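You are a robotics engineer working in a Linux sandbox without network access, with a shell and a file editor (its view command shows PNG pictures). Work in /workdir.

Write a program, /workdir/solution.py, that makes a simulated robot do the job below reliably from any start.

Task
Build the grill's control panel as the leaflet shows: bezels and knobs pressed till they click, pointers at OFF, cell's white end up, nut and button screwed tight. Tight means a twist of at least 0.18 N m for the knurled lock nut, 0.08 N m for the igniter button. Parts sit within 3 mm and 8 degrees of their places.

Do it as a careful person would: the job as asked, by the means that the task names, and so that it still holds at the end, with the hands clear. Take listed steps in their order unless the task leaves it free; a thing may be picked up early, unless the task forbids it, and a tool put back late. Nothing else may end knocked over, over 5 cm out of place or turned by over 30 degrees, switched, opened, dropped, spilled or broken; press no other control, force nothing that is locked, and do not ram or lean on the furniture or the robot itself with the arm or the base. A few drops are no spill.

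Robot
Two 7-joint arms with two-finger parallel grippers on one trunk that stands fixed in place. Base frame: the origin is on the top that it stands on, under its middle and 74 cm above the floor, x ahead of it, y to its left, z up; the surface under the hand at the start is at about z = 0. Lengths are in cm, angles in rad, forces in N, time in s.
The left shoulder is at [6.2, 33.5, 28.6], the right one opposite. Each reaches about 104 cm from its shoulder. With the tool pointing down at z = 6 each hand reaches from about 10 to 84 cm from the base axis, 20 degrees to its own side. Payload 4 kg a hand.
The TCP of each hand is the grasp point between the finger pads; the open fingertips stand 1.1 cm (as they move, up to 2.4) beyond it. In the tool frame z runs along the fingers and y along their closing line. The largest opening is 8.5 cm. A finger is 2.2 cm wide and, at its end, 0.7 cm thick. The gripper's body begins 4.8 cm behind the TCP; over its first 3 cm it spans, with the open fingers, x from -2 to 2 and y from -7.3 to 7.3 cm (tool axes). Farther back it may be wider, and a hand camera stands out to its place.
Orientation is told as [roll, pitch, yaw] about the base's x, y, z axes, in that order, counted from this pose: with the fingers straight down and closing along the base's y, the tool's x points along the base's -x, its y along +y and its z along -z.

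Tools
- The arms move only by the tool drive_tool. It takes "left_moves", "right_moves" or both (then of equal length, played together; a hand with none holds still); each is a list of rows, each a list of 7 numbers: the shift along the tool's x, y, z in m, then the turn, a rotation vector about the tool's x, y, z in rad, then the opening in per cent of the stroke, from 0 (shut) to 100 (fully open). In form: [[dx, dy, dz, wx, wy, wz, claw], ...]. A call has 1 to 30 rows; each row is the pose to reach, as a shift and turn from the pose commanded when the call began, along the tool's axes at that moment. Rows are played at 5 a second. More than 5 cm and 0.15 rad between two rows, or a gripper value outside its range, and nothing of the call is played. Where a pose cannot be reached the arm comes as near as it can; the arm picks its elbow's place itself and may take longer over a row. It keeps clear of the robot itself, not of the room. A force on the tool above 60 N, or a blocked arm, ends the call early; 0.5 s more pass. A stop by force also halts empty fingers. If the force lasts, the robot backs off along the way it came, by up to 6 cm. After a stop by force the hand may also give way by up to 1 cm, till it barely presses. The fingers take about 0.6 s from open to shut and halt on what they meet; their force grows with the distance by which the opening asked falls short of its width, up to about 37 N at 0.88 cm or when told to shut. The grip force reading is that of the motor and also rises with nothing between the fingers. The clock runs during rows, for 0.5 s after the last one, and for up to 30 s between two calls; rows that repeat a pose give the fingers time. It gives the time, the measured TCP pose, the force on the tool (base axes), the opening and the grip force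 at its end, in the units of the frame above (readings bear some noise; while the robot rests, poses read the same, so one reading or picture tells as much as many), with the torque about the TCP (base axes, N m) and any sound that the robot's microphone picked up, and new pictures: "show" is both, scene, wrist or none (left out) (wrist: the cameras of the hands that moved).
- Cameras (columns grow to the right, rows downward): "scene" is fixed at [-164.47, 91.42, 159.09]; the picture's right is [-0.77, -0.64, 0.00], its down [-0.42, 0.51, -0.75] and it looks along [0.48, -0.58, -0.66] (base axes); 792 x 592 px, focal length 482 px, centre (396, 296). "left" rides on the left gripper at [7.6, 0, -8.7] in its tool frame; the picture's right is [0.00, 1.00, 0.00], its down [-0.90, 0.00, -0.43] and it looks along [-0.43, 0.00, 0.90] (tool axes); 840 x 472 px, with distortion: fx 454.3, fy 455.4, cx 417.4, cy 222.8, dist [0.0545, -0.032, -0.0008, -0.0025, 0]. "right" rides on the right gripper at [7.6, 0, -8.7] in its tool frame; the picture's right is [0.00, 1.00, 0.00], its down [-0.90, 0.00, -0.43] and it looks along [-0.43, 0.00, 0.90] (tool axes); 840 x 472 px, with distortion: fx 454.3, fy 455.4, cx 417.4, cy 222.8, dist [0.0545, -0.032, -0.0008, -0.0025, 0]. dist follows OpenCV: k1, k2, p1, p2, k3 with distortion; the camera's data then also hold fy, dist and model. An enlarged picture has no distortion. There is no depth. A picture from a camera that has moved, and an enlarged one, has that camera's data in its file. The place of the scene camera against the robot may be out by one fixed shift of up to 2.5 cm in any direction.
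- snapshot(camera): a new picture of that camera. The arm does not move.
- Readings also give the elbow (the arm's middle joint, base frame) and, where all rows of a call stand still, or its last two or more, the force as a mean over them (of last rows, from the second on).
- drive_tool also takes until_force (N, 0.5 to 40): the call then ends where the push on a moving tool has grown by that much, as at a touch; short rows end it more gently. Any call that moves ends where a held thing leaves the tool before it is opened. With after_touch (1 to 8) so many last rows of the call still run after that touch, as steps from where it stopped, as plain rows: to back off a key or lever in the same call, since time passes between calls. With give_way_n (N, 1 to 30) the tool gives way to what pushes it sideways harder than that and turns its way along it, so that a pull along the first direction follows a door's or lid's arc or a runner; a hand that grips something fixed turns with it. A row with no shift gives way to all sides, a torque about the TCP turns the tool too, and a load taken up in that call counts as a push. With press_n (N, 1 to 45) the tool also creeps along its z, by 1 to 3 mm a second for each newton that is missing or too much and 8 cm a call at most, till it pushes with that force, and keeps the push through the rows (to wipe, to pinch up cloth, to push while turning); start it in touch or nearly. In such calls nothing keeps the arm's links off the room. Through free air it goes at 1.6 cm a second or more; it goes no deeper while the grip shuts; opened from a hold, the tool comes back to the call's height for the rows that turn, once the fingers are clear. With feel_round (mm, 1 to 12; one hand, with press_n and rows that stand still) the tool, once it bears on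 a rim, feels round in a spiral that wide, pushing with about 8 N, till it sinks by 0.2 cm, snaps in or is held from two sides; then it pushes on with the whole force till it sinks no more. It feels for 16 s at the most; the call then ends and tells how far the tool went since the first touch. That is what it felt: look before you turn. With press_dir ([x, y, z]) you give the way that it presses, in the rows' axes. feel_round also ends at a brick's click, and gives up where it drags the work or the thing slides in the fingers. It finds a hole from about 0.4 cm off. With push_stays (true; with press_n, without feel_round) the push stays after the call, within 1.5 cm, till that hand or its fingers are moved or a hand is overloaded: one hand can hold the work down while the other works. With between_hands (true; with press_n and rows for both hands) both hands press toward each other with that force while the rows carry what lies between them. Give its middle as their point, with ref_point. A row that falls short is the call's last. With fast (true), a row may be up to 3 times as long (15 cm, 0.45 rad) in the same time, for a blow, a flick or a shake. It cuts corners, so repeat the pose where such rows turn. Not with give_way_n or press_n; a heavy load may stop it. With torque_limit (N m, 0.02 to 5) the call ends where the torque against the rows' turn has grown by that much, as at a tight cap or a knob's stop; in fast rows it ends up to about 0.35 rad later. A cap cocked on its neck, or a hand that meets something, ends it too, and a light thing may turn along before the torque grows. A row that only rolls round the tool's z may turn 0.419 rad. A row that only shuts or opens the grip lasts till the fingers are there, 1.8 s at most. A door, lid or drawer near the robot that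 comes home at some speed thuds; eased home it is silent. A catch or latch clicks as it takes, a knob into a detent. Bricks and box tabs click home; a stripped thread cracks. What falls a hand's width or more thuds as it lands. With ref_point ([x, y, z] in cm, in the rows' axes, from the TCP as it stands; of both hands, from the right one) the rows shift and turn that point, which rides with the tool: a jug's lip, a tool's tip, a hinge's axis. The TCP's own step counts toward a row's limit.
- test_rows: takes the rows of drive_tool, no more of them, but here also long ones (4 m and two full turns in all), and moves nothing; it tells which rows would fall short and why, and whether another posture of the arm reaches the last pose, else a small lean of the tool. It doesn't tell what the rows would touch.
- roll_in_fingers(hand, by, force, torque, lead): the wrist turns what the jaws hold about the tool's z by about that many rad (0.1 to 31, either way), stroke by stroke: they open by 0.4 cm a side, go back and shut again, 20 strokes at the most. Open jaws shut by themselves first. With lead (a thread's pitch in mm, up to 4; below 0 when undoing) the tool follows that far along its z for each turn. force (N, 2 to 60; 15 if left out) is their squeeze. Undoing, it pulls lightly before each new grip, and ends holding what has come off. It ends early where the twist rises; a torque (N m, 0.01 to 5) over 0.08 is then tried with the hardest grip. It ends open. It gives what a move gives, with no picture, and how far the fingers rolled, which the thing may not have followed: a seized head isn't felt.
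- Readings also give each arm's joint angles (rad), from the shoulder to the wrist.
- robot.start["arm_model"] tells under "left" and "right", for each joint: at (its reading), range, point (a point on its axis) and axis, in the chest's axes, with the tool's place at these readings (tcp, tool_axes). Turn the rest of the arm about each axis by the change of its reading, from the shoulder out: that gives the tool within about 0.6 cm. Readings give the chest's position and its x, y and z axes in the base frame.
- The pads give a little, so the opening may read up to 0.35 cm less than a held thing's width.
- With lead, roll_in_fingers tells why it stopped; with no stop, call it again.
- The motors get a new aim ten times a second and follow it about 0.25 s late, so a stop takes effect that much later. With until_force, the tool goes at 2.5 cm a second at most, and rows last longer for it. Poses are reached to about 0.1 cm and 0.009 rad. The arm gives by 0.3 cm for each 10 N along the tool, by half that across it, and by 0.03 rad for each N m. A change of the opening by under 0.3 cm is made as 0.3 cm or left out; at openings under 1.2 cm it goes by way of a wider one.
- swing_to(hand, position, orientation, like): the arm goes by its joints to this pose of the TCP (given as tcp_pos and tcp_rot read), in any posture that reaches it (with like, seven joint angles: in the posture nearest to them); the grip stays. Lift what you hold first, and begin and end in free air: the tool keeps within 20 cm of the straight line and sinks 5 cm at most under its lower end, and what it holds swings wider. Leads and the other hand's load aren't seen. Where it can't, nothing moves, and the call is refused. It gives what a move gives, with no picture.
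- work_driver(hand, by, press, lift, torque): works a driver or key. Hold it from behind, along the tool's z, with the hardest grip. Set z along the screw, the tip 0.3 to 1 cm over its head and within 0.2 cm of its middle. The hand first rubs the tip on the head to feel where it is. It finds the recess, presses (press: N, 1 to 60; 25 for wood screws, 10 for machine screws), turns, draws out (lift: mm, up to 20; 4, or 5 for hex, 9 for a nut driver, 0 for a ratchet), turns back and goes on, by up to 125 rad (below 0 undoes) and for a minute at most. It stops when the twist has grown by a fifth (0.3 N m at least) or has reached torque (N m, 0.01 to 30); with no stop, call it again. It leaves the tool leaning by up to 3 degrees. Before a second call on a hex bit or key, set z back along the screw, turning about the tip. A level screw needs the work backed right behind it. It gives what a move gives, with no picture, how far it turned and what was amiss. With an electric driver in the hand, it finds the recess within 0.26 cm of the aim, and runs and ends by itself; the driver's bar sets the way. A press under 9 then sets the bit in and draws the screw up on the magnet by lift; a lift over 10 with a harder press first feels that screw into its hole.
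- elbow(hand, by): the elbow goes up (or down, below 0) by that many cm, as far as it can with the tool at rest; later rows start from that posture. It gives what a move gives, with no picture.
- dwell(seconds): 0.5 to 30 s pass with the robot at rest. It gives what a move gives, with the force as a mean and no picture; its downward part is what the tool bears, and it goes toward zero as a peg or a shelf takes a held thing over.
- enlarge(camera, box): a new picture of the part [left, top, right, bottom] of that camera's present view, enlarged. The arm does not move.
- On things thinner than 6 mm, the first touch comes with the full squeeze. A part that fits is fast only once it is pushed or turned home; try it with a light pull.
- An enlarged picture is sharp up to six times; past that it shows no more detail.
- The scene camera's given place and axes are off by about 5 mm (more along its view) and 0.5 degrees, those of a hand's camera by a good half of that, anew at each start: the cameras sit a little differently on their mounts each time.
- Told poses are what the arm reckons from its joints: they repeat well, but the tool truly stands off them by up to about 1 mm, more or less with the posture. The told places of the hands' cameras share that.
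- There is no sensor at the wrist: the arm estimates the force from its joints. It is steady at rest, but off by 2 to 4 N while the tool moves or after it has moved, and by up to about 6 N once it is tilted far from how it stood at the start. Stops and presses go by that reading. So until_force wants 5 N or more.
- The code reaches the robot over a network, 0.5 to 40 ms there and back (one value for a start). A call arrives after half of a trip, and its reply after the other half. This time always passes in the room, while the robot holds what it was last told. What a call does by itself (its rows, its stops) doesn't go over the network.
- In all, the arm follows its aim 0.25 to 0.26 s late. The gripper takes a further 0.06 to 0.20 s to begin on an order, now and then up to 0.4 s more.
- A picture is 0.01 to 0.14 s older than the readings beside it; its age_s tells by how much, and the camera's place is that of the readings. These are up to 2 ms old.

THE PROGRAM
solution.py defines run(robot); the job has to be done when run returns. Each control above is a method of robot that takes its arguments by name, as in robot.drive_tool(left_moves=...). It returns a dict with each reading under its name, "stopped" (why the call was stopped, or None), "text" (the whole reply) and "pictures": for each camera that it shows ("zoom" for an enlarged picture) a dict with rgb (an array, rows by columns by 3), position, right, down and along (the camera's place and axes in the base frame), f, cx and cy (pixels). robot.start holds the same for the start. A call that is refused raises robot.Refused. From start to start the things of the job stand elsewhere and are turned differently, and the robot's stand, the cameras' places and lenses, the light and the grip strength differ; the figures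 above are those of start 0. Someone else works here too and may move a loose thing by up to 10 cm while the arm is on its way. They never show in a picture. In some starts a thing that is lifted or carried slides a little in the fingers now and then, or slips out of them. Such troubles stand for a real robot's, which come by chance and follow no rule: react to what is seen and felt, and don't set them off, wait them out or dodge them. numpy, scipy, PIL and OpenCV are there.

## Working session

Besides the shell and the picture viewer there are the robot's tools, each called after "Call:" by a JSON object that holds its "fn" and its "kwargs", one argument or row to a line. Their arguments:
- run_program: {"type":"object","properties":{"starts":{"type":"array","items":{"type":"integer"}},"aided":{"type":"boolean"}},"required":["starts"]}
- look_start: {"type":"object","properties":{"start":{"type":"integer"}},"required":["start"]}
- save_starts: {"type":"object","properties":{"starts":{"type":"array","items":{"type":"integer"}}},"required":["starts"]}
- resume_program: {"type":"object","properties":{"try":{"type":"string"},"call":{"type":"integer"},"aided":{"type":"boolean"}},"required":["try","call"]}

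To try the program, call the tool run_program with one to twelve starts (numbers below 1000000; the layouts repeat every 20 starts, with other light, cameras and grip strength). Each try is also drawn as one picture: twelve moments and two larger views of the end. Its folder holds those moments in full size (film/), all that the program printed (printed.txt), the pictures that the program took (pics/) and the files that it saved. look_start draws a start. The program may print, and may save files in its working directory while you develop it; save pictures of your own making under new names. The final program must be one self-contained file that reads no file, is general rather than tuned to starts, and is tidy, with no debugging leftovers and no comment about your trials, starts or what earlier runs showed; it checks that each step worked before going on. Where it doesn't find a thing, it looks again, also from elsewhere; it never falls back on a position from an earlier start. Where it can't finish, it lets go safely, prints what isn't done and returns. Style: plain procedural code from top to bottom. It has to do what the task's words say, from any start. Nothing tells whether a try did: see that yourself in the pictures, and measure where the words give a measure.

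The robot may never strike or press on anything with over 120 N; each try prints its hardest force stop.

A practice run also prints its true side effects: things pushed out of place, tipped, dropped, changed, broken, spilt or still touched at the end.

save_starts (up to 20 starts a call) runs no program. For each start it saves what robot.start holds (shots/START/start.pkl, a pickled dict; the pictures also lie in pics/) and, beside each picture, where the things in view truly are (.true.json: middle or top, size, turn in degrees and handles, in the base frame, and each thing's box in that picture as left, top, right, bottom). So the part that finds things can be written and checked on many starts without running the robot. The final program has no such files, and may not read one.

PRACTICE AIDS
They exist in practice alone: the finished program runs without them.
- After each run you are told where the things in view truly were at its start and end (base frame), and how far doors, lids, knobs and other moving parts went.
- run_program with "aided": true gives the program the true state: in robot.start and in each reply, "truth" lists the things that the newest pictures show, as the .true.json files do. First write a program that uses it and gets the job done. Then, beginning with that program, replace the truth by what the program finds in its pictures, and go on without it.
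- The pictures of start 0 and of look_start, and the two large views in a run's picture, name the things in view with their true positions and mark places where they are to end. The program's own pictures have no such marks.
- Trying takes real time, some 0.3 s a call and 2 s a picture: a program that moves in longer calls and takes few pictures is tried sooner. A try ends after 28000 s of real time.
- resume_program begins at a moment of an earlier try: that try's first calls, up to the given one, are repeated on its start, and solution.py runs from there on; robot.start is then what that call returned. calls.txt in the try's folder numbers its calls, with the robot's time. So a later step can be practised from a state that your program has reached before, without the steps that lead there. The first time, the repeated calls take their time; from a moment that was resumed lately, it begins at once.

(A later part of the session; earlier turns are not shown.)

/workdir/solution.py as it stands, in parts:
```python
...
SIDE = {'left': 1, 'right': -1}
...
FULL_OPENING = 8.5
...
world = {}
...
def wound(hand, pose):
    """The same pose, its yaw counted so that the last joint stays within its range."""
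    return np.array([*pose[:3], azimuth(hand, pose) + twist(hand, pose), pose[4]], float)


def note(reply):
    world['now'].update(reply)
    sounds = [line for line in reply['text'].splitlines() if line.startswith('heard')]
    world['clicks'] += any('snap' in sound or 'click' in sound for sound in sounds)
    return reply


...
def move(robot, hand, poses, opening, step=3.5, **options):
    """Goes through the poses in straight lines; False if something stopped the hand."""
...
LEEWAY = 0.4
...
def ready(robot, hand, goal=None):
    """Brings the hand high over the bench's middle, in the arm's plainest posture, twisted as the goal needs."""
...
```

View /workdir/pics/all_041_start108.png

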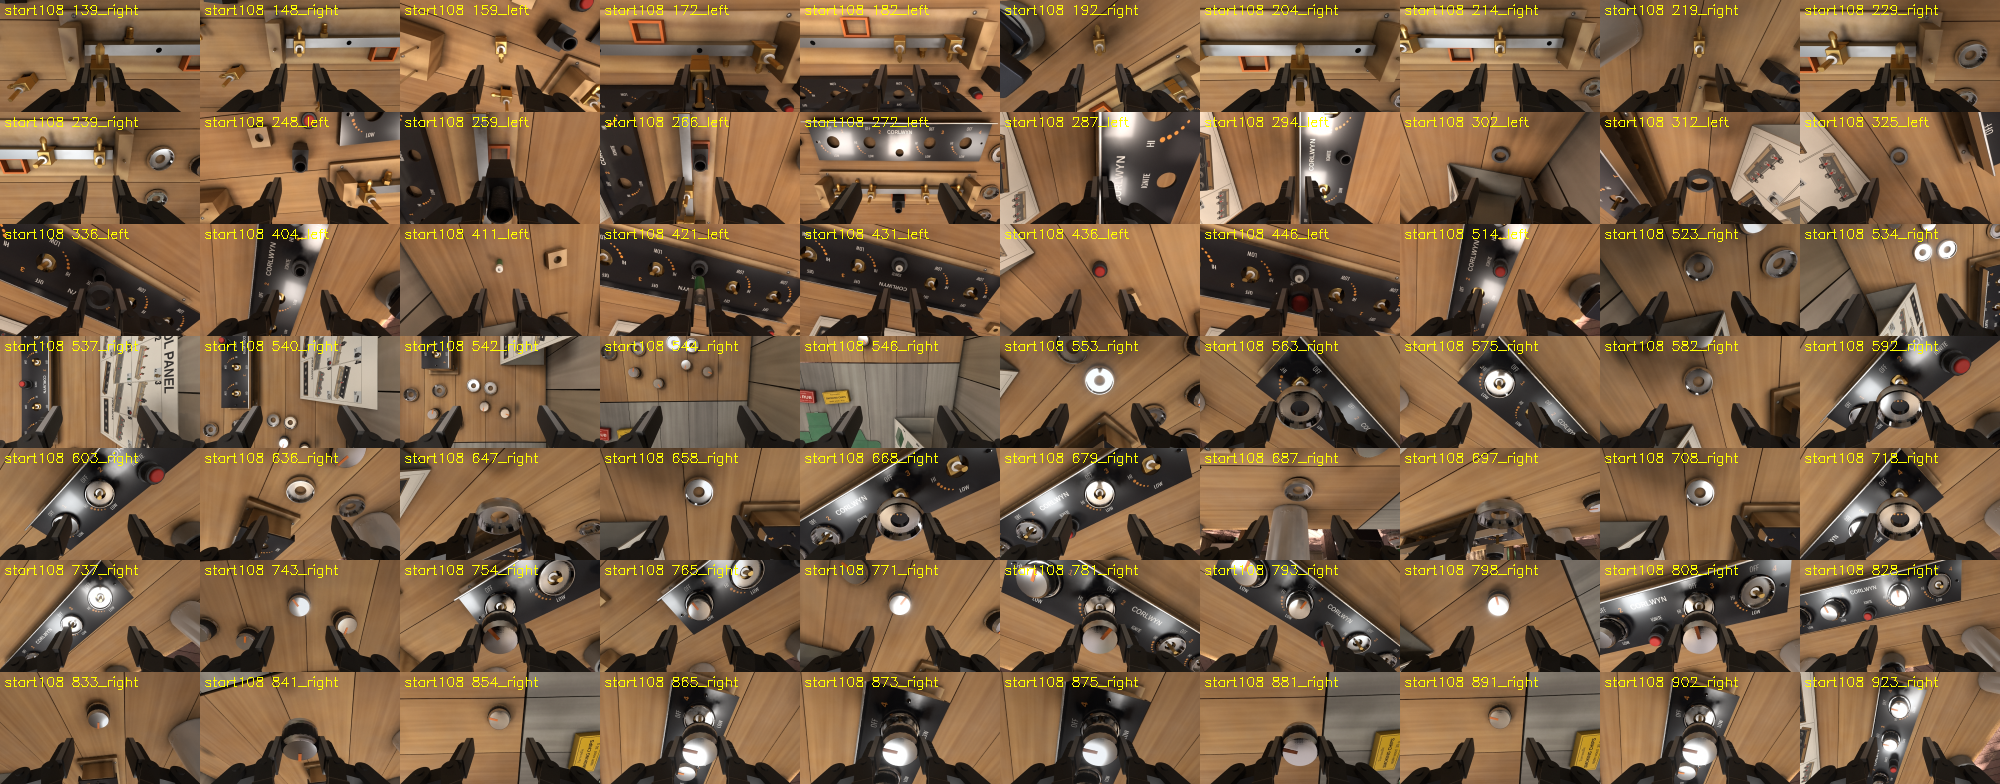

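View /workdir/pics/all_041_start114.png

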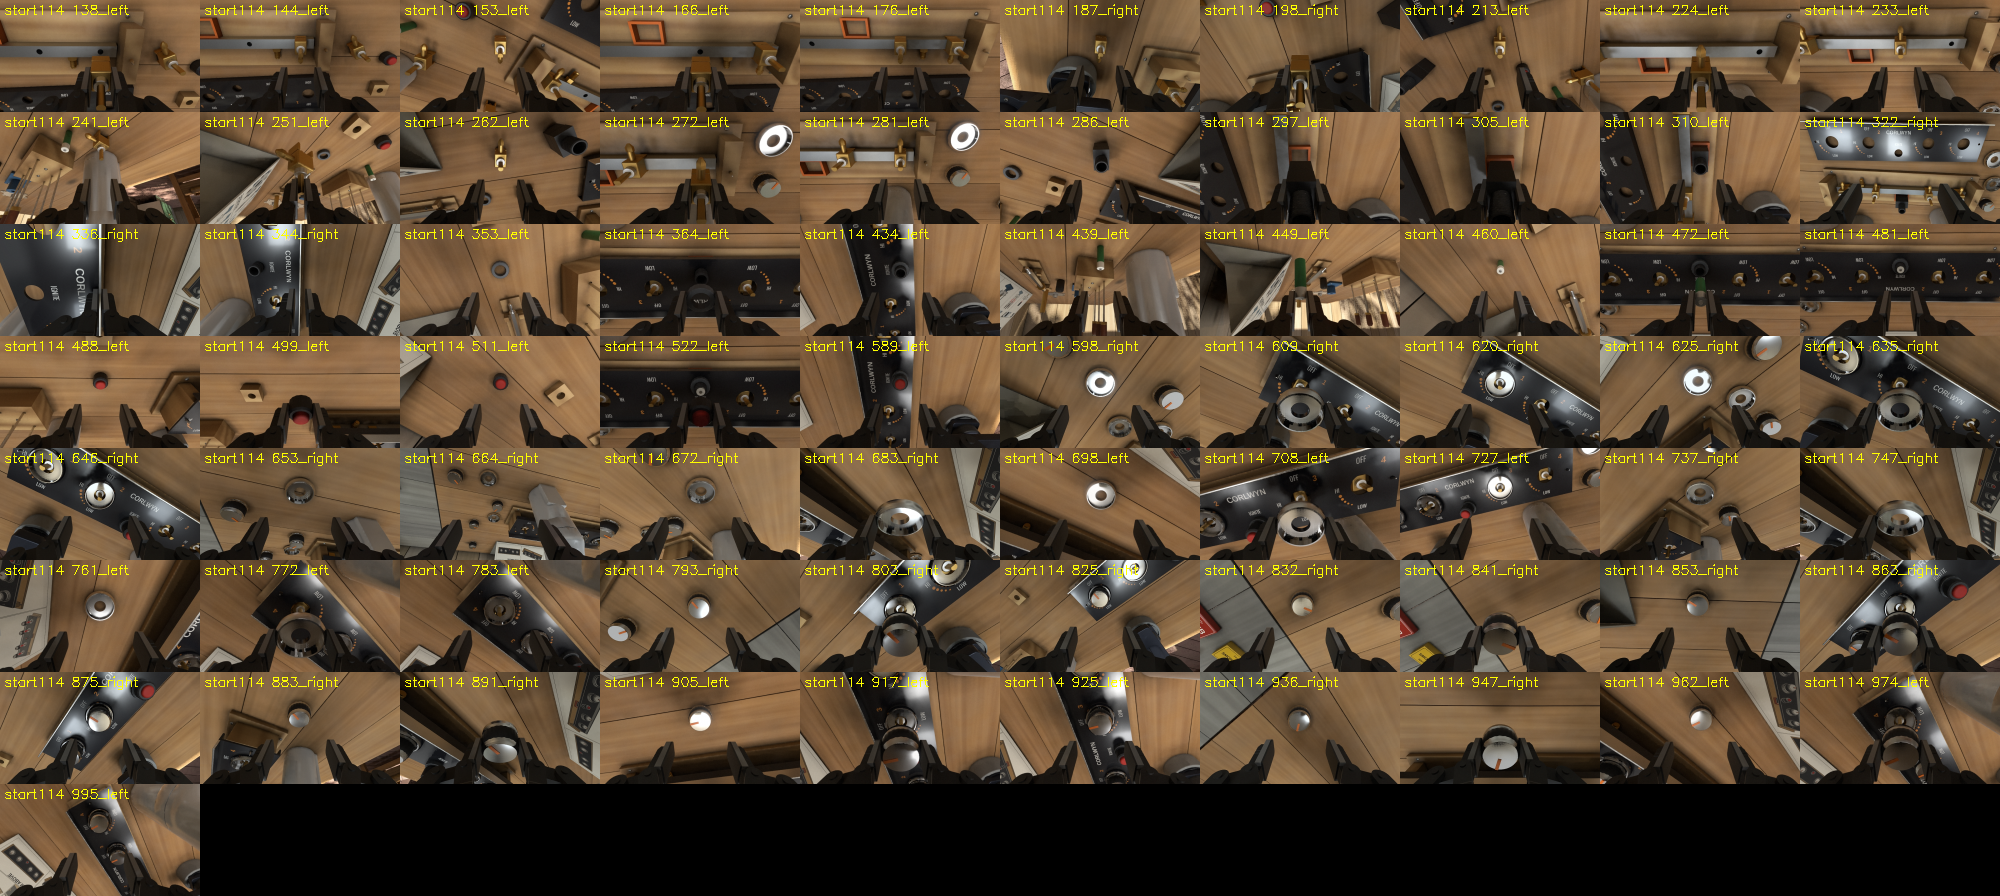

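View /workdir/pics/all_041_start112.png

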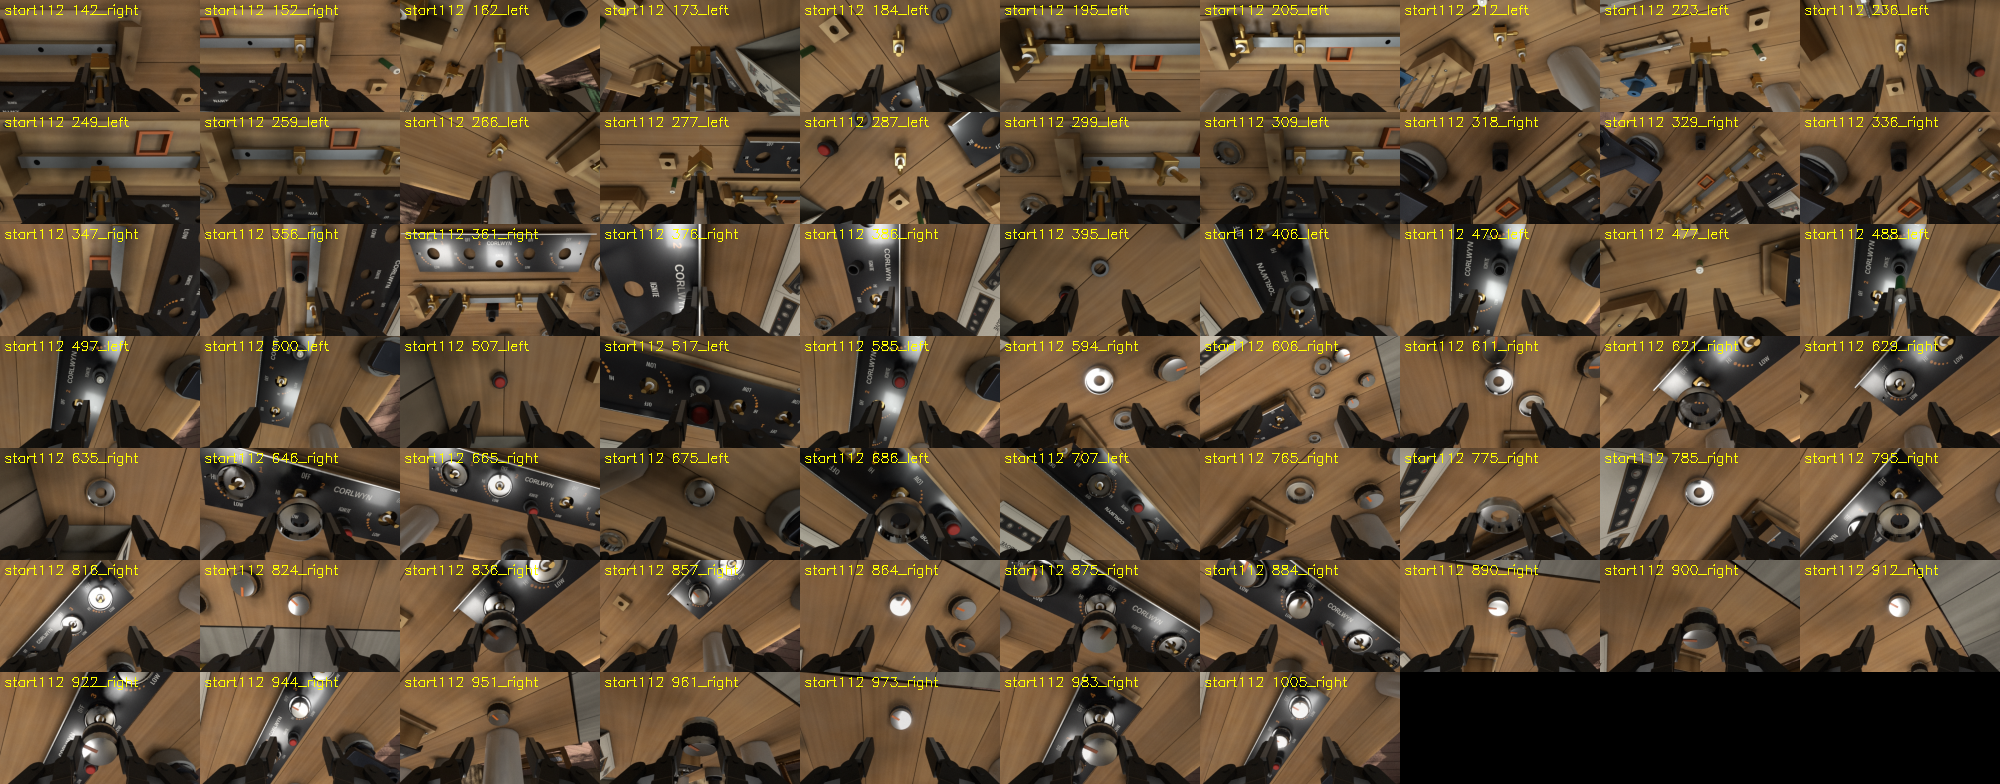

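View /workdir/pics/all_041_start110.png

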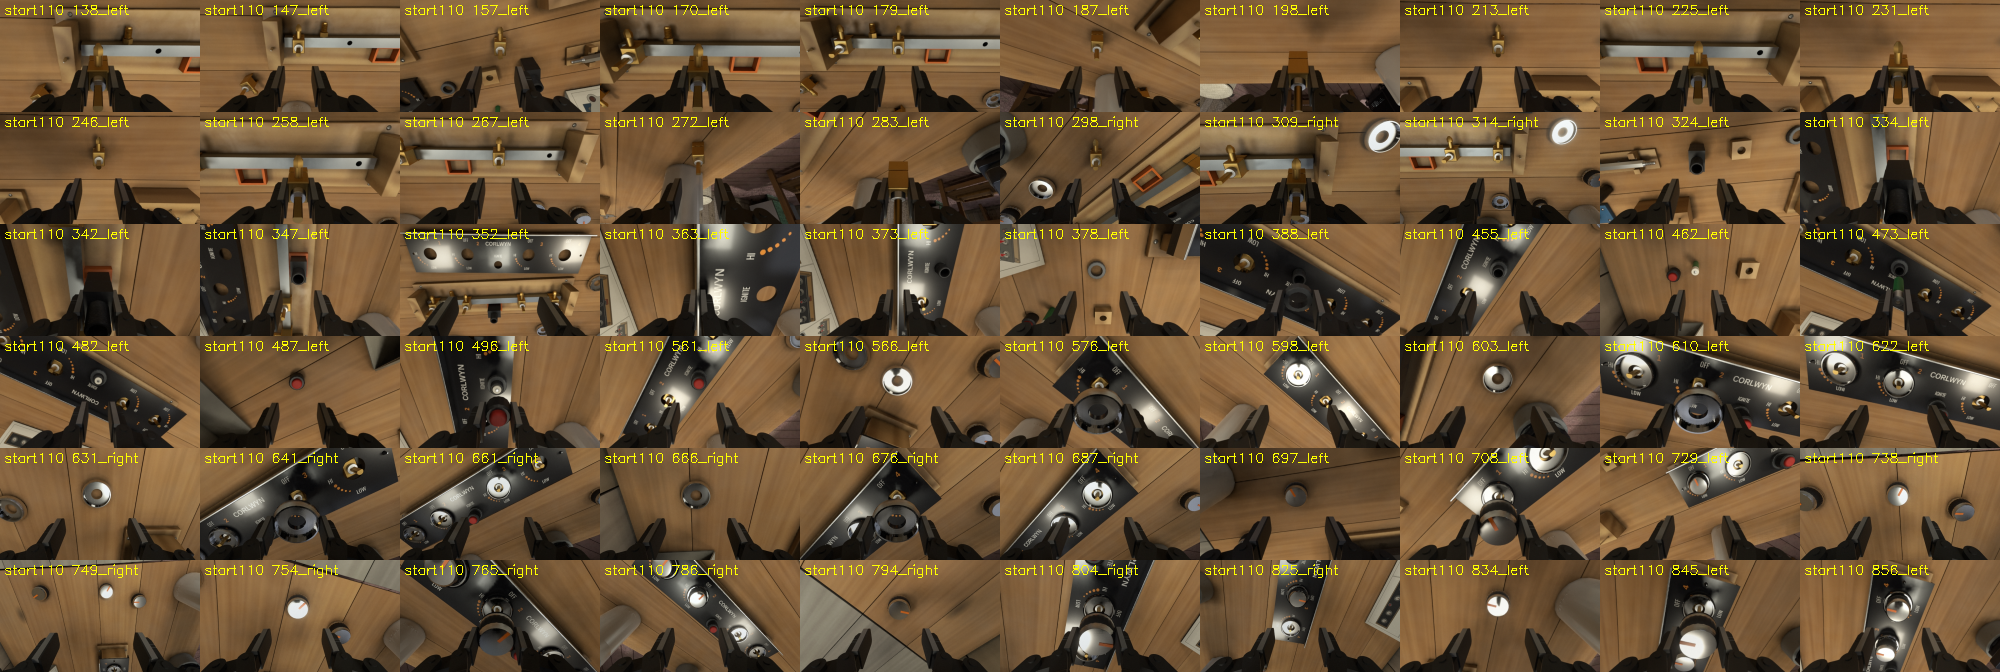

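View /workdir/pics/all_041_start113.png

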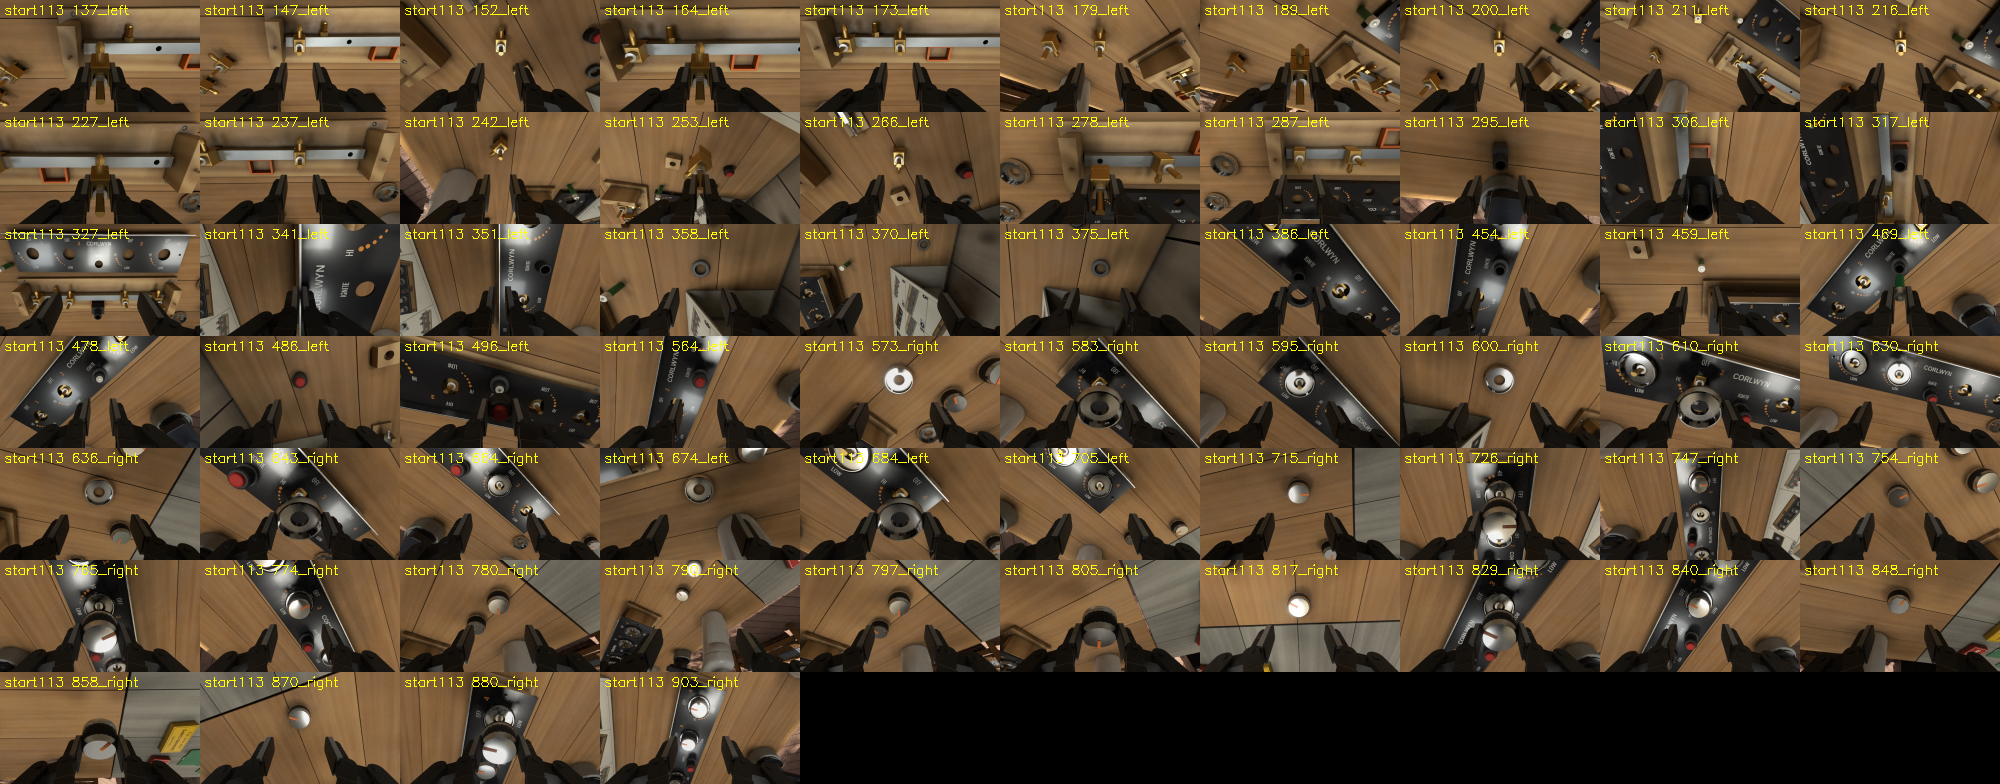

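View /workdir/pics/all_041_start111.png

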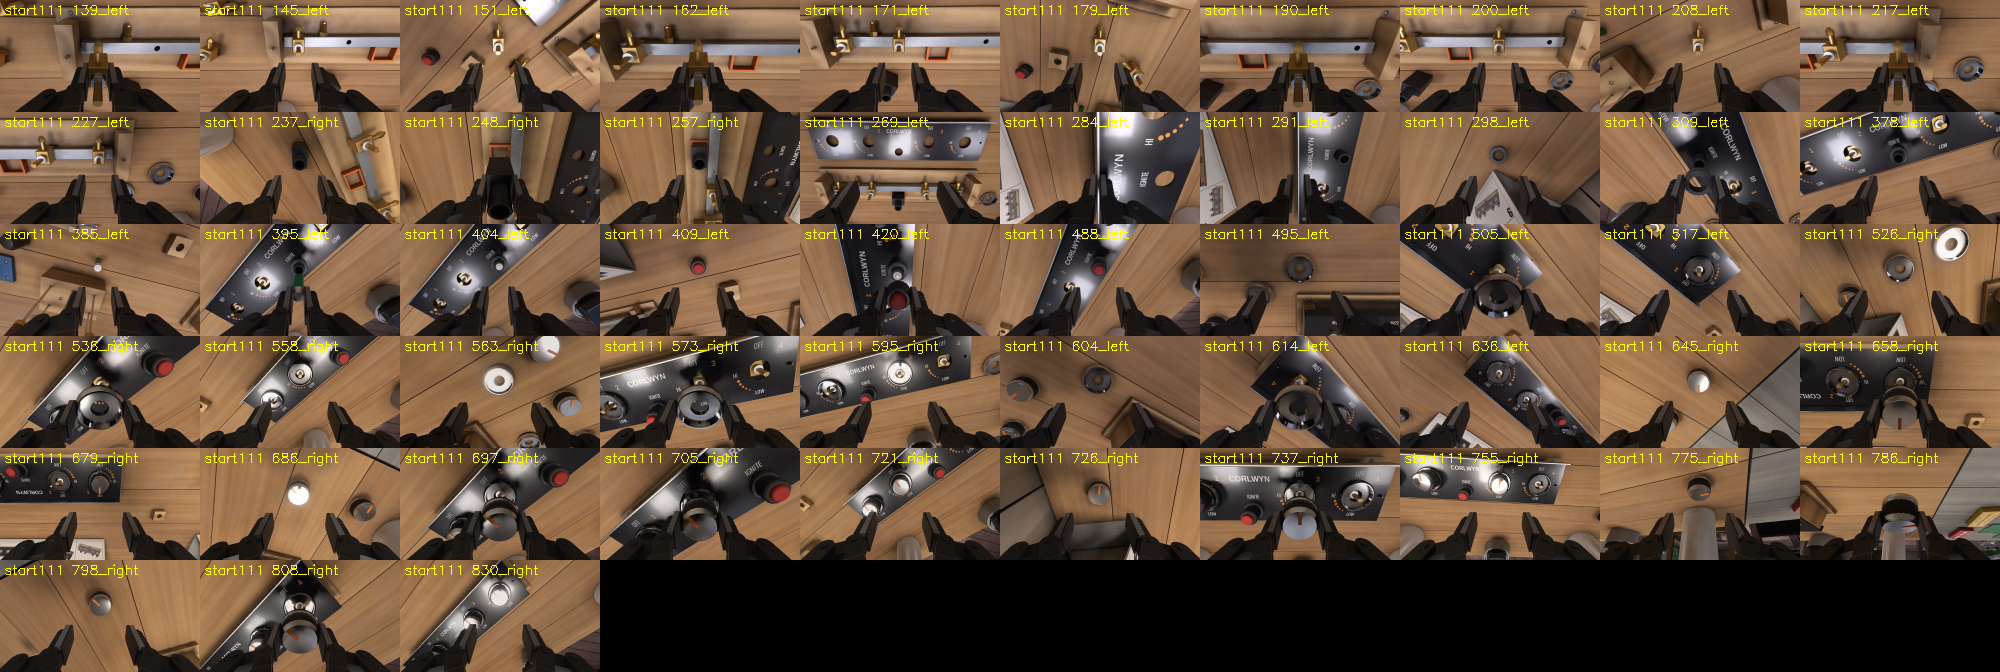

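Call:
{"fn": "run_program", "kwargs": {
  "starts": [115,116,117,118,119,120,121]
}}

```text
start 115: the program ran to its end; ended at 1584 s after 905 calls; force stops 0; side effects: none; picture: runs/043_start115/film.png
truly, at the start (base frame, cm): control panel middle [45.5, -9.3, 1.7], turned -91.0 degrees; gas valve middle [25.9, 27.6, 3.2], turned -19.0 degrees; gas valve middle [36.6, 33.7, 3.2], turned -95.0 degrees; gas valve middle [44.8, 21.9, 3.2], turned 172.0 degrees; igniter module middle [17.5, 3.6, 3.7], turned -12.0 degrees; igniter cell middle [49.7, 23.5, 2.5], turned -161.0 degrees; knob bezel middle [21.0, -43.0, 0.7], turned 3.0 degrees; control knob middle [11.2, -49.9, 1.6], turned 83.0 degrees; control knob middle [16.3, -57.4, 1.6], turned 113.0 degrees; knob bezel middle [41.3, -44.5, 0.7], turned -99.0 degrees; knob bezel middle [55.9, -39.3, 0.7], turned 74.0 degrees; control knob middle [55.4, -50.0, 1.6], turned -14.0 degrees; knurled lock nut middle [57.1, 26.9, 0.5], turned -57.0 degrees; igniter button middle [49.4, 28.6, 1.3], turned 32.0 degrees; leaflet middle [64.8, -12.2, 13.3], turned -90.0 degrees; kebab skewer middle [30.1, 42.1, 9.1], turned -90.0 degrees
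truly, at the end (base frame, cm): control panel middle [30.0, -11.0, 6.5], turned -90.0 degrees; gas valve middle [31.2, -19.5, 5.2], turned -90.0 degrees; gas valve middle [31.2, -2.5, 5.2], turned -90.0 degrees; gas valve middle [31.2, 7.5, 5.2], turned -90.0 degrees; knob bezel middle [30.0, -29.5, 6.6], turned 93.0 degrees; control knob middle [30.0, -29.5, 8.4], turned -90.0 degrees; knob bezel middle [30.0, -2.5, 6.6], turned 41.0 degrees; control knob middle [30.0, 7.5, 8.4], turned -90.0 degrees; knob bezel middle [30.0, 7.5, 6.6], turned -54.0 degrees; control knob middle [30.0, -19.5, 8.4], turned -90.0 degrees; knob bezel middle [30.0, -19.5, 6.6], turned 134.0 degrees; control knob middle [30.0, -2.5, 8.4], turned -91.0 degrees; knurled lock nut middle [27.1, -11.0, 6.8], turned -121.0 degrees; igniter button middle [27.1, -11.0, 8.9], turned -25.0 degrees; kebab skewer middle [25.1, 51.1, 9.1], turned -90.0 degrees; kebab skewer middle [25.1, 46.4, 9.1], turned -90.0 degrees

start 116: the program ran to its end; ended at 2478 s after 1172 calls; force stops 0; side effects: none; picture: runs/043_start116/film.png
truly, at the start (base frame, cm): control panel middle [46.4, -5.8, 1.7], turned -89.0 degrees; gas valve middle [49.6, 23.0, 3.2], turned -4.0 degrees; igniter cell middle [41.2, 22.0, 2.5], turned 68.0 degrees; control knob middle [16.0, -38.9, 1.6], turned 118.0 degrees; knob bezel middle [29.9, -37.6, 0.7], turned -104.0 degrees; control knob middle [23.4, -52.1, 1.6], turned 26.0 degrees; knob bezel middle [41.6, -35.9, 0.7], turned -82.0 degrees; control knob middle [39.2, -46.0, 1.6], turned -84.0 degrees; knob bezel middle [54.7, -41.7, 0.7], turned -12.0 degrees; control knob middle [53.3, -52.2, 1.6], turned -113.0 degrees; knurled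 lock nut middle [58.8, 16.4, 0.5], turned -140.0 degrees; igniter button middle [67.1, 22.7, 1.3], turned -142.0 degrees; leaflet middle [64.4, -8.9, 13.3], turned -88.0 degrees; kebab skewer middle [25.1, 47.1, 9.1], turned -90.0 degrees; kebab skewer middle [30.1, 51.6, 9.1], turned -90.0 degrees
truly, at the end (base frame, cm): control panel middle [30.0, -6.0, 6.5], turned -90.0 degrees; knob bezel middle [30.0, -24.5, 6.6], turned 9.0 degrees; control knob middle [30.0, -14.5, 8.4], turned -91.0 degrees; knob bezel middle [30.0, -14.5, 6.6], turned -44.0 degrees; control knob middle [30.0, 2.5, 8.4], turned -90.0 degrees; control knob middle [30.0, 12.5, 8.4], turned -90.0 degrees; control knob middle [30.0, -24.5, 8.4], turned -90.0 degrees; kebab skewer middle [25.1, 56.1, 9.1], turned -90.0 degrees; kebab skewer middle [25.1, 51.4, 9.1], turned -90.0 degrees; kebab skewer middle [30.1, 55.9, 9.1], turned -90.0 degrees; kebab skewer middle [25.1, 47.1, 9.1], turned -90.0 degrees; kebab skewer middle [30.1, 51.6, 9.1], turned -90.0 degrees; kebab skewer middle [30.1, 47.1, 9.1], turned -90.0 degrees; rub tin middle [7.5, -75.5, 0.8], turned -6.0 degrees; smoking chips carton middle [21.5, -76.0, 0.8], turned 5.0 degrees; spit handle middle [36.5, 64.0, 2.3], turned -90.0 degrees

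start 117: the program ran to its end; ended at 1496 s after 891 calls; force stops 0; side effects: none; picture: runs/043_start117/film.png
truly, at the start (base frame, cm): control panel middle [39.0, 2.8, 1.7], turned -92.0 degrees; gas valve middle [44.2, 53.2, 3.2], turned 117.0 degrees; gas valve middle [24.3, 44.6, 3.2], turned 62.0 degrees; igniter module middle [58.6, 33.0, 3.7], turned -33.0 degrees; knob bezel middle [3.6, -12.7, 0.7], turned 83.0 degrees; control knob middle [1.7, -23.2, 1.6], turned -28.0 degrees; control knob middle [15.1, -35.4, 1.6], turned -126.0 degrees; knob bezel middle [37.1, -28.9, 0.7], turned -110.0 degrees; control knob middle [31.9, -38.9, 1.6], turned -56.0 degrees; knob bezel middle [53.4, -23.8, 0.7], turned -77.0 degrees; control knob middle [46.0, -30.5, 1.6], turned 4.0 degrees; knurled lock nut middle [50.6, 35.2, 0.5], turned -137.0 degrees; igniter button middle [40.6, 32.9, 1.3], turned -93.0 degrees; leaflet middle [58.1, 4.0, 13.3], turned -91.0 degrees; kebab skewer middle [20.1, 57.1, 9.1], turned -90.0 degrees; kebab skewer middle [20.1, 61.4, 9.1], turned -90.0 degrees
truly, at the end (base frame, cm): control panel middle [25.0, 4.0, 6.5], turned -90.0 degrees; gas valve middle [26.2, -14.5, 5.2], turned -90.0 degrees; igniter module middle [22.1, 4.0, 4.9], turned 89.0 degrees; knob bezel middle [25.1, -14.5, 6.6], turned -173.0 degrees; control knob middle [25.0, -14.5, 8.4], turned -89.0 degrees; knob bezel middle [25.0, -4.5, 6.6], turned -8.0 degrees; control knob middle [25.0, -4.5, 8.4], turned -89.0 degrees; control knob middle [25.0, 12.6, 8.4], turned -89.0 degrees; control knob middle [25.0, 22.5, 8.4], turned -90.0 degrees; igniter button middle [22.1, 4.0, 8.9], turned -155.0 degrees; kebab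 skewer middle [20.1, 61.4, 9.1], turned -90.0 degrees; kebab skewer middle [20.1, 66.1, 9.1], turned -90.0 degrees; kebab skewer middle [20.1, 57.1, 9.1], turned -90.0 degrees; smoking chips carton middle [16.5, -66.0, 0.8], turned 5.0 degrees; rub tin middle [2.5, -65.5, 0.8], turned -6.0 degrees

start 118: the program ran to its end; ended at 1318 s after 797 calls; force stops 0; side effects: none; picture: runs/043_start118/film.png
truly, at the start (base frame, cm): control panel middle [44.4, -27.7, 1.7], turned -90.0 degrees; gas valve middle [15.9, -5.2, 3.2], turned -8.0 degrees; gas valve middle [46.3, 0.8, 3.2], turned -159.0 degrees; gas valve middle [15.5, 3.6, 3.2], turned -65.0 degrees; gas valve middle [67.8, 9.9, 3.2], turned -98.0 degrees; igniter module middle [27.3, 6.9, 3.7], turned 7.0 degrees; igniter cell middle [20.6, 16.8, 2.5], turned 37.0 degrees; knob bezel middle [13.4, -55.4, 0.7], turned 5.0 degrees; control knob middle [22.2, -67.7, 1.6], turned 121.0 degrees; knob bezel middle [23.1, -57.4, 0.7], turned -69.0 degrees; control knob middle [31.6, -72.4, 1.6], turned 47.0 degrees; knob bezel middle [34.3, -58.3, 0.7], turned -14.0 degrees; control knob middle [45.7, -69.6, 1.6], turned -80.0 degrees; knob bezel middle [62.8, -53.5, 0.7], turned -61.0 degrees; control knob middle [59.2, -72.0, 1.6], turned -36.0 degrees; knurled lock nut middle [38.5, 5.4, 0.5], turned 142.0 degrees
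truly, at the end (base frame, cm): control panel middle [30.0, -26.0, 6.5], turned -90.0 degrees; gas valve middle [31.2, -17.5, 5.2], turned -90.0 degrees; gas valve middle [31.2, -7.4, 5.2], turned -89.0 degrees; gas valve middle [31.2, -34.5, 5.2], turned -90.0 degrees; knob bezel middle [30.0, -44.5, 6.6], turned 49.0 degrees; control knob middle [30.0, -7.5, 8.4], turned -89.0 degrees; knob bezel middle [30.0, -17.5, 6.6], turned 36.0 degrees; control knob middle [30.0, -34.5, 8.4], turned -90.0 degrees; knob bezel middle [30.0, -7.5, 6.6], turned 77.0 degrees; control knob middle [30.0, -17.5, 8.4], turned -89.0 degrees; control knob middle [30.0, -44.5, 8.4], turned -91.0 degrees; knurled lock nut middle [27.1, -26.0, 6.8], turned 104.0 degrees; igniter button middle [27.1, -26.0, 8.9], turned -110.0 degrees; kebab skewer middle [25.1, 36.1, 9.1], turned -90.0 degrees; kebab skewer middle [30.1, 35.9, 9.1], turned -90.0 degrees

start 119: the program ran to its end; ended at 2506 s after 1376 calls; force stops 0; side effects: none; picture: runs/043_start119/film.png
truly, at the start (base frame, cm): control panel middle [45.0, 0.2, 1.7], turned -88.0 degrees; gas valve middle [24.0, 31.6, 3.2], turned 74.0 degrees; gas valve middle [48.9, 30.3, 3.2], turned 61.0 degrees; gas valve middle [37.8, 45.1, 3.2], turned 38.0 degrees; gas valve middle [10.6, -0.2, 3.2], turned -147.0 degrees; igniter cell middle [40.7, 32.9, 2.5], turned -25.0 degrees; control knob middle [18.5, -43.6, 1.6], turned -110.0 degrees; knob bezel middle [28.6, -32.5, 0.7], turned -112.0 degrees; control knob middle [28.0, -49.4, 1.6], turned -178.0 degrees; knob bezel middle [47.9, -30.8, 0.7], turned -1.0 degrees; control knob middle [38.7, -41.1, 1.6], turned 50.0 degrees; knob bezel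 middle [56.9, -33.3, 0.7], turned 112.0 degrees; control knob middle [55.0, -45.5, 1.6], turned 8.0 degrees; knurled lock nut middle [48.6, 39.8, 0.5], turned 8.0 degrees; igniter button middle [49.7, 46.2, 1.3], turned -75.0 degrees; leaflet middle [64.2, -4.5, 13.3], turned -90.0 degrees
truly, at the end (base frame, cm): control panel middle [30.0, -1.0, 6.5], turned -90.0 degrees; gas valve middle [31.2, -9.5, 5.2], turned -90.0 degrees; gas valve middle [31.2, 7.5, 5.2], turned -90.0 degrees; gas valve middle [31.2, -19.5, 5.2], turned -90.0 degrees; knob bezel middle [30.0, -19.5, 6.6], turned -14.0 degrees; control knob middle [30.0, -19.5, 8.4], turned -90.0 degrees; knob bezel middle [30.0, -9.5, 6.6], turned -36.0 degrees; control knob middle [30.0, 17.5, 8.4], turned -89.0 degrees; knob bezel middle [30.1, 17.5, 6.6], turned 75.0 degrees; control knob middle [30.0, -9.5, 8.4], turned -91.0 degrees; knob bezel middle [30.0, 7.5, 6.6], turned 171.0 degrees; control knob middle [30.0, 7.5, 8.4], turned -90.0 degrees; knurled lock nut middle [27.1, -1.0, 6.8], turned -54.0 degrees; igniter button middle [27.1, -1.0, 8.9], turned -147.0 degrees; kebab skewer middle [25.1, 52.1, 9.1], turned -90.0 degrees; rub tin middle [7.5, -70.5, 0.8], turned -6.0 degrees

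start 120: the program ran to its end; ended at 2619 s after 1368 calls; force stops 0; side effects: none; picture: runs/043_start120/film.png
truly, at the start (base frame, cm): control panel middle [44.8, 14.2, 1.7], turned -91.0 degrees; gas valve middle [34.7, 52.0, 3.2], turned 19.0 degrees; gas valve middle [50.4, 48.2, 3.2], turned -5.0 degrees; gas valve middle [18.3, 10.2, 3.2], turned -55.0 degrees; igniter module middle [45.6, 60.6, 3.7], turned -57.0 degrees; igniter cell middle [32.1, 46.3, 2.5], turned -71.0 degrees; control knob middle [13.0, -26.5, 1.6], turned -3.0 degrees; knob bezel middle [33.2, -17.0, 0.7], turned -22.0 degrees; control knob middle [23.3, -31.9, 1.6], turned -48.0 degrees; knob bezel middle [47.4, -16.0, 0.7], turned 174.0 degrees; control knob middle [37.1, -25.6, 1.6], turned 62.0 degrees; knob bezel middle [65.5, -10.8, 0.7], turned 107.0 degrees; control knob middle [54.6, -24.3, 1.6], turned 93.0 degrees; knurled lock nut middle [61.3, 47.4, 0.5], turned 168.0 degrees; igniter button middle [58.4, 53.8, 1.3], turned 147.0 degrees; kebab skewer middle [30.1, 67.1, 9.1], turned -90.0 degrees
truly, at the end (base frame, cm): control panel middle [30.0, 14.0, 6.5], turned -90.0 degrees; gas valve middle [31.2, 32.5, 5.2], turned -90.0 degrees; gas valve middle [31.2, 22.6, 5.2], turned -90.0 degrees; igniter module middle [27.1, 14.0, 4.9], turned 90.0 degrees; knob bezel middle [30.0, 22.5, 6.6], turned 153.0 degrees; control knob middle [30.0, -4.5, 8.4], turned -88.0 degrees; knob bezel middle [30.0, 32.5, 6.6], turned 38.0 degrees; control knob middle [30.0, 5.5, 8.4], turned -89.0 degrees; knob bezel middle [29.9, 5.5, 6.6], turned -127.0 degrees; knob bezel middle [29.9, -4.5, 6.6], turned 167.0 degrees; control knob middle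 [30.0, 32.5, 8.4], turned -91.0 degrees; knurled lock nut middle [27.1, 14.0, 6.8], turned 98.0 degrees; igniter button middle [27.1, 14.0, 8.9], turned 88.0 degrees; kebab skewer middle [25.1, 67.1, 9.1], turned -90.0 degrees; kebab skewer middle [25.1, 71.4, 9.1], turned -90.0 degrees; kebab skewer middle [30.1, 67.1, 9.1], turned -90.0 degrees
A knob is fast, but the pictures do not confirm how it sits.

start 121: the program ran to its end; ended at 1343 s after 797 calls; force stops 0; side effects: none; picture: runs/043_start121/film.png
truly, at the start (base frame, cm): control panel middle [45.3, 4.9, 1.7], turned -92.0 degrees; gas valve middle [50.9, 46.2, 3.2], turned 56.0 degrees; gas valve middle [30.8, 44.4, 3.2], turned 89.0 degrees; gas valve middle [14.0, 12.9, 3.2], turned -177.0 degrees; gas valve middle [6.9, 23.6, 3.2], turned 53.0 degrees; igniter module middle [30.3, 35.3, 3.7], turned 81.0 degrees; igniter cell middle [39.8, 55.0, 2.5], turned -161.0 degrees; knob bezel middle [37.3, -28.6, 0.7], turned -76.0 degrees; control knob middle [25.8, -36.1, 1.6], turned -113.0 degrees; knob bezel middle [45.8, -25.9, 0.7], turned 176.0 degrees; control knob middle [41.4, -38.4, 1.6], turned -176.0 degrees; knob bezel middle [62.7, -25.2, 0.7], turned 168.0 degrees; control knob middle [59.1, -44.6, 1.6], turned 147.0 degrees; knurled lock nut middle [46.3, 33.6, 0.5], turned -3.0 degrees; igniter button middle [52.0, 52.5, 1.3], turned 75.0 degrees; leaflet middle [63.9, 4.0, 13.3], turned -90.0 degrees
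truly, at the end (base frame, cm): control panel middle [29.9, 4.0, 6.5], turned -90.0 degrees; gas valve middle [31.2, 22.5, 5.2], turned -90.0 degrees; gas valve middle [31.2, 12.6, 5.2], turned -90.0 degrees; knob bezel middle [29.9, 22.5, 6.6], turned 79.0 degrees; control knob middle [30.0, -14.5, 8.4], turned -89.0 degrees; knob bezel middle [29.9, -4.5, 6.6], turned 13.0 degrees; control knob middle [30.0, -4.5, 8.4], turned -90.0 degrees; control knob middle [30.0, 22.5, 8.4], turned -89.0 degrees; knob bezel middle [30.0, -14.5, 6.6], turned -147.0 degrees; knurled lock nut middle [27.1, 4.0, 6.8], turned -72.0 degrees; igniter button middle [27.1, 4.0, 8.9], turned 3.0 degrees; kebab skewer middle [25.1, 61.4, 9.1], turned -90.0 degrees; kebab skewer middle [25.1, 66.1, 9.1], turned -90.0 degrees; kebab skewer middle [25.1, 57.1, 9.1], turned -90.0 degrees; kebab skewer middle [30.1, 61.6, 9.1], turned -90.0 degrees; kebab skewer middle [30.1, 65.9, 9.1], turned -90.0 degrees
```

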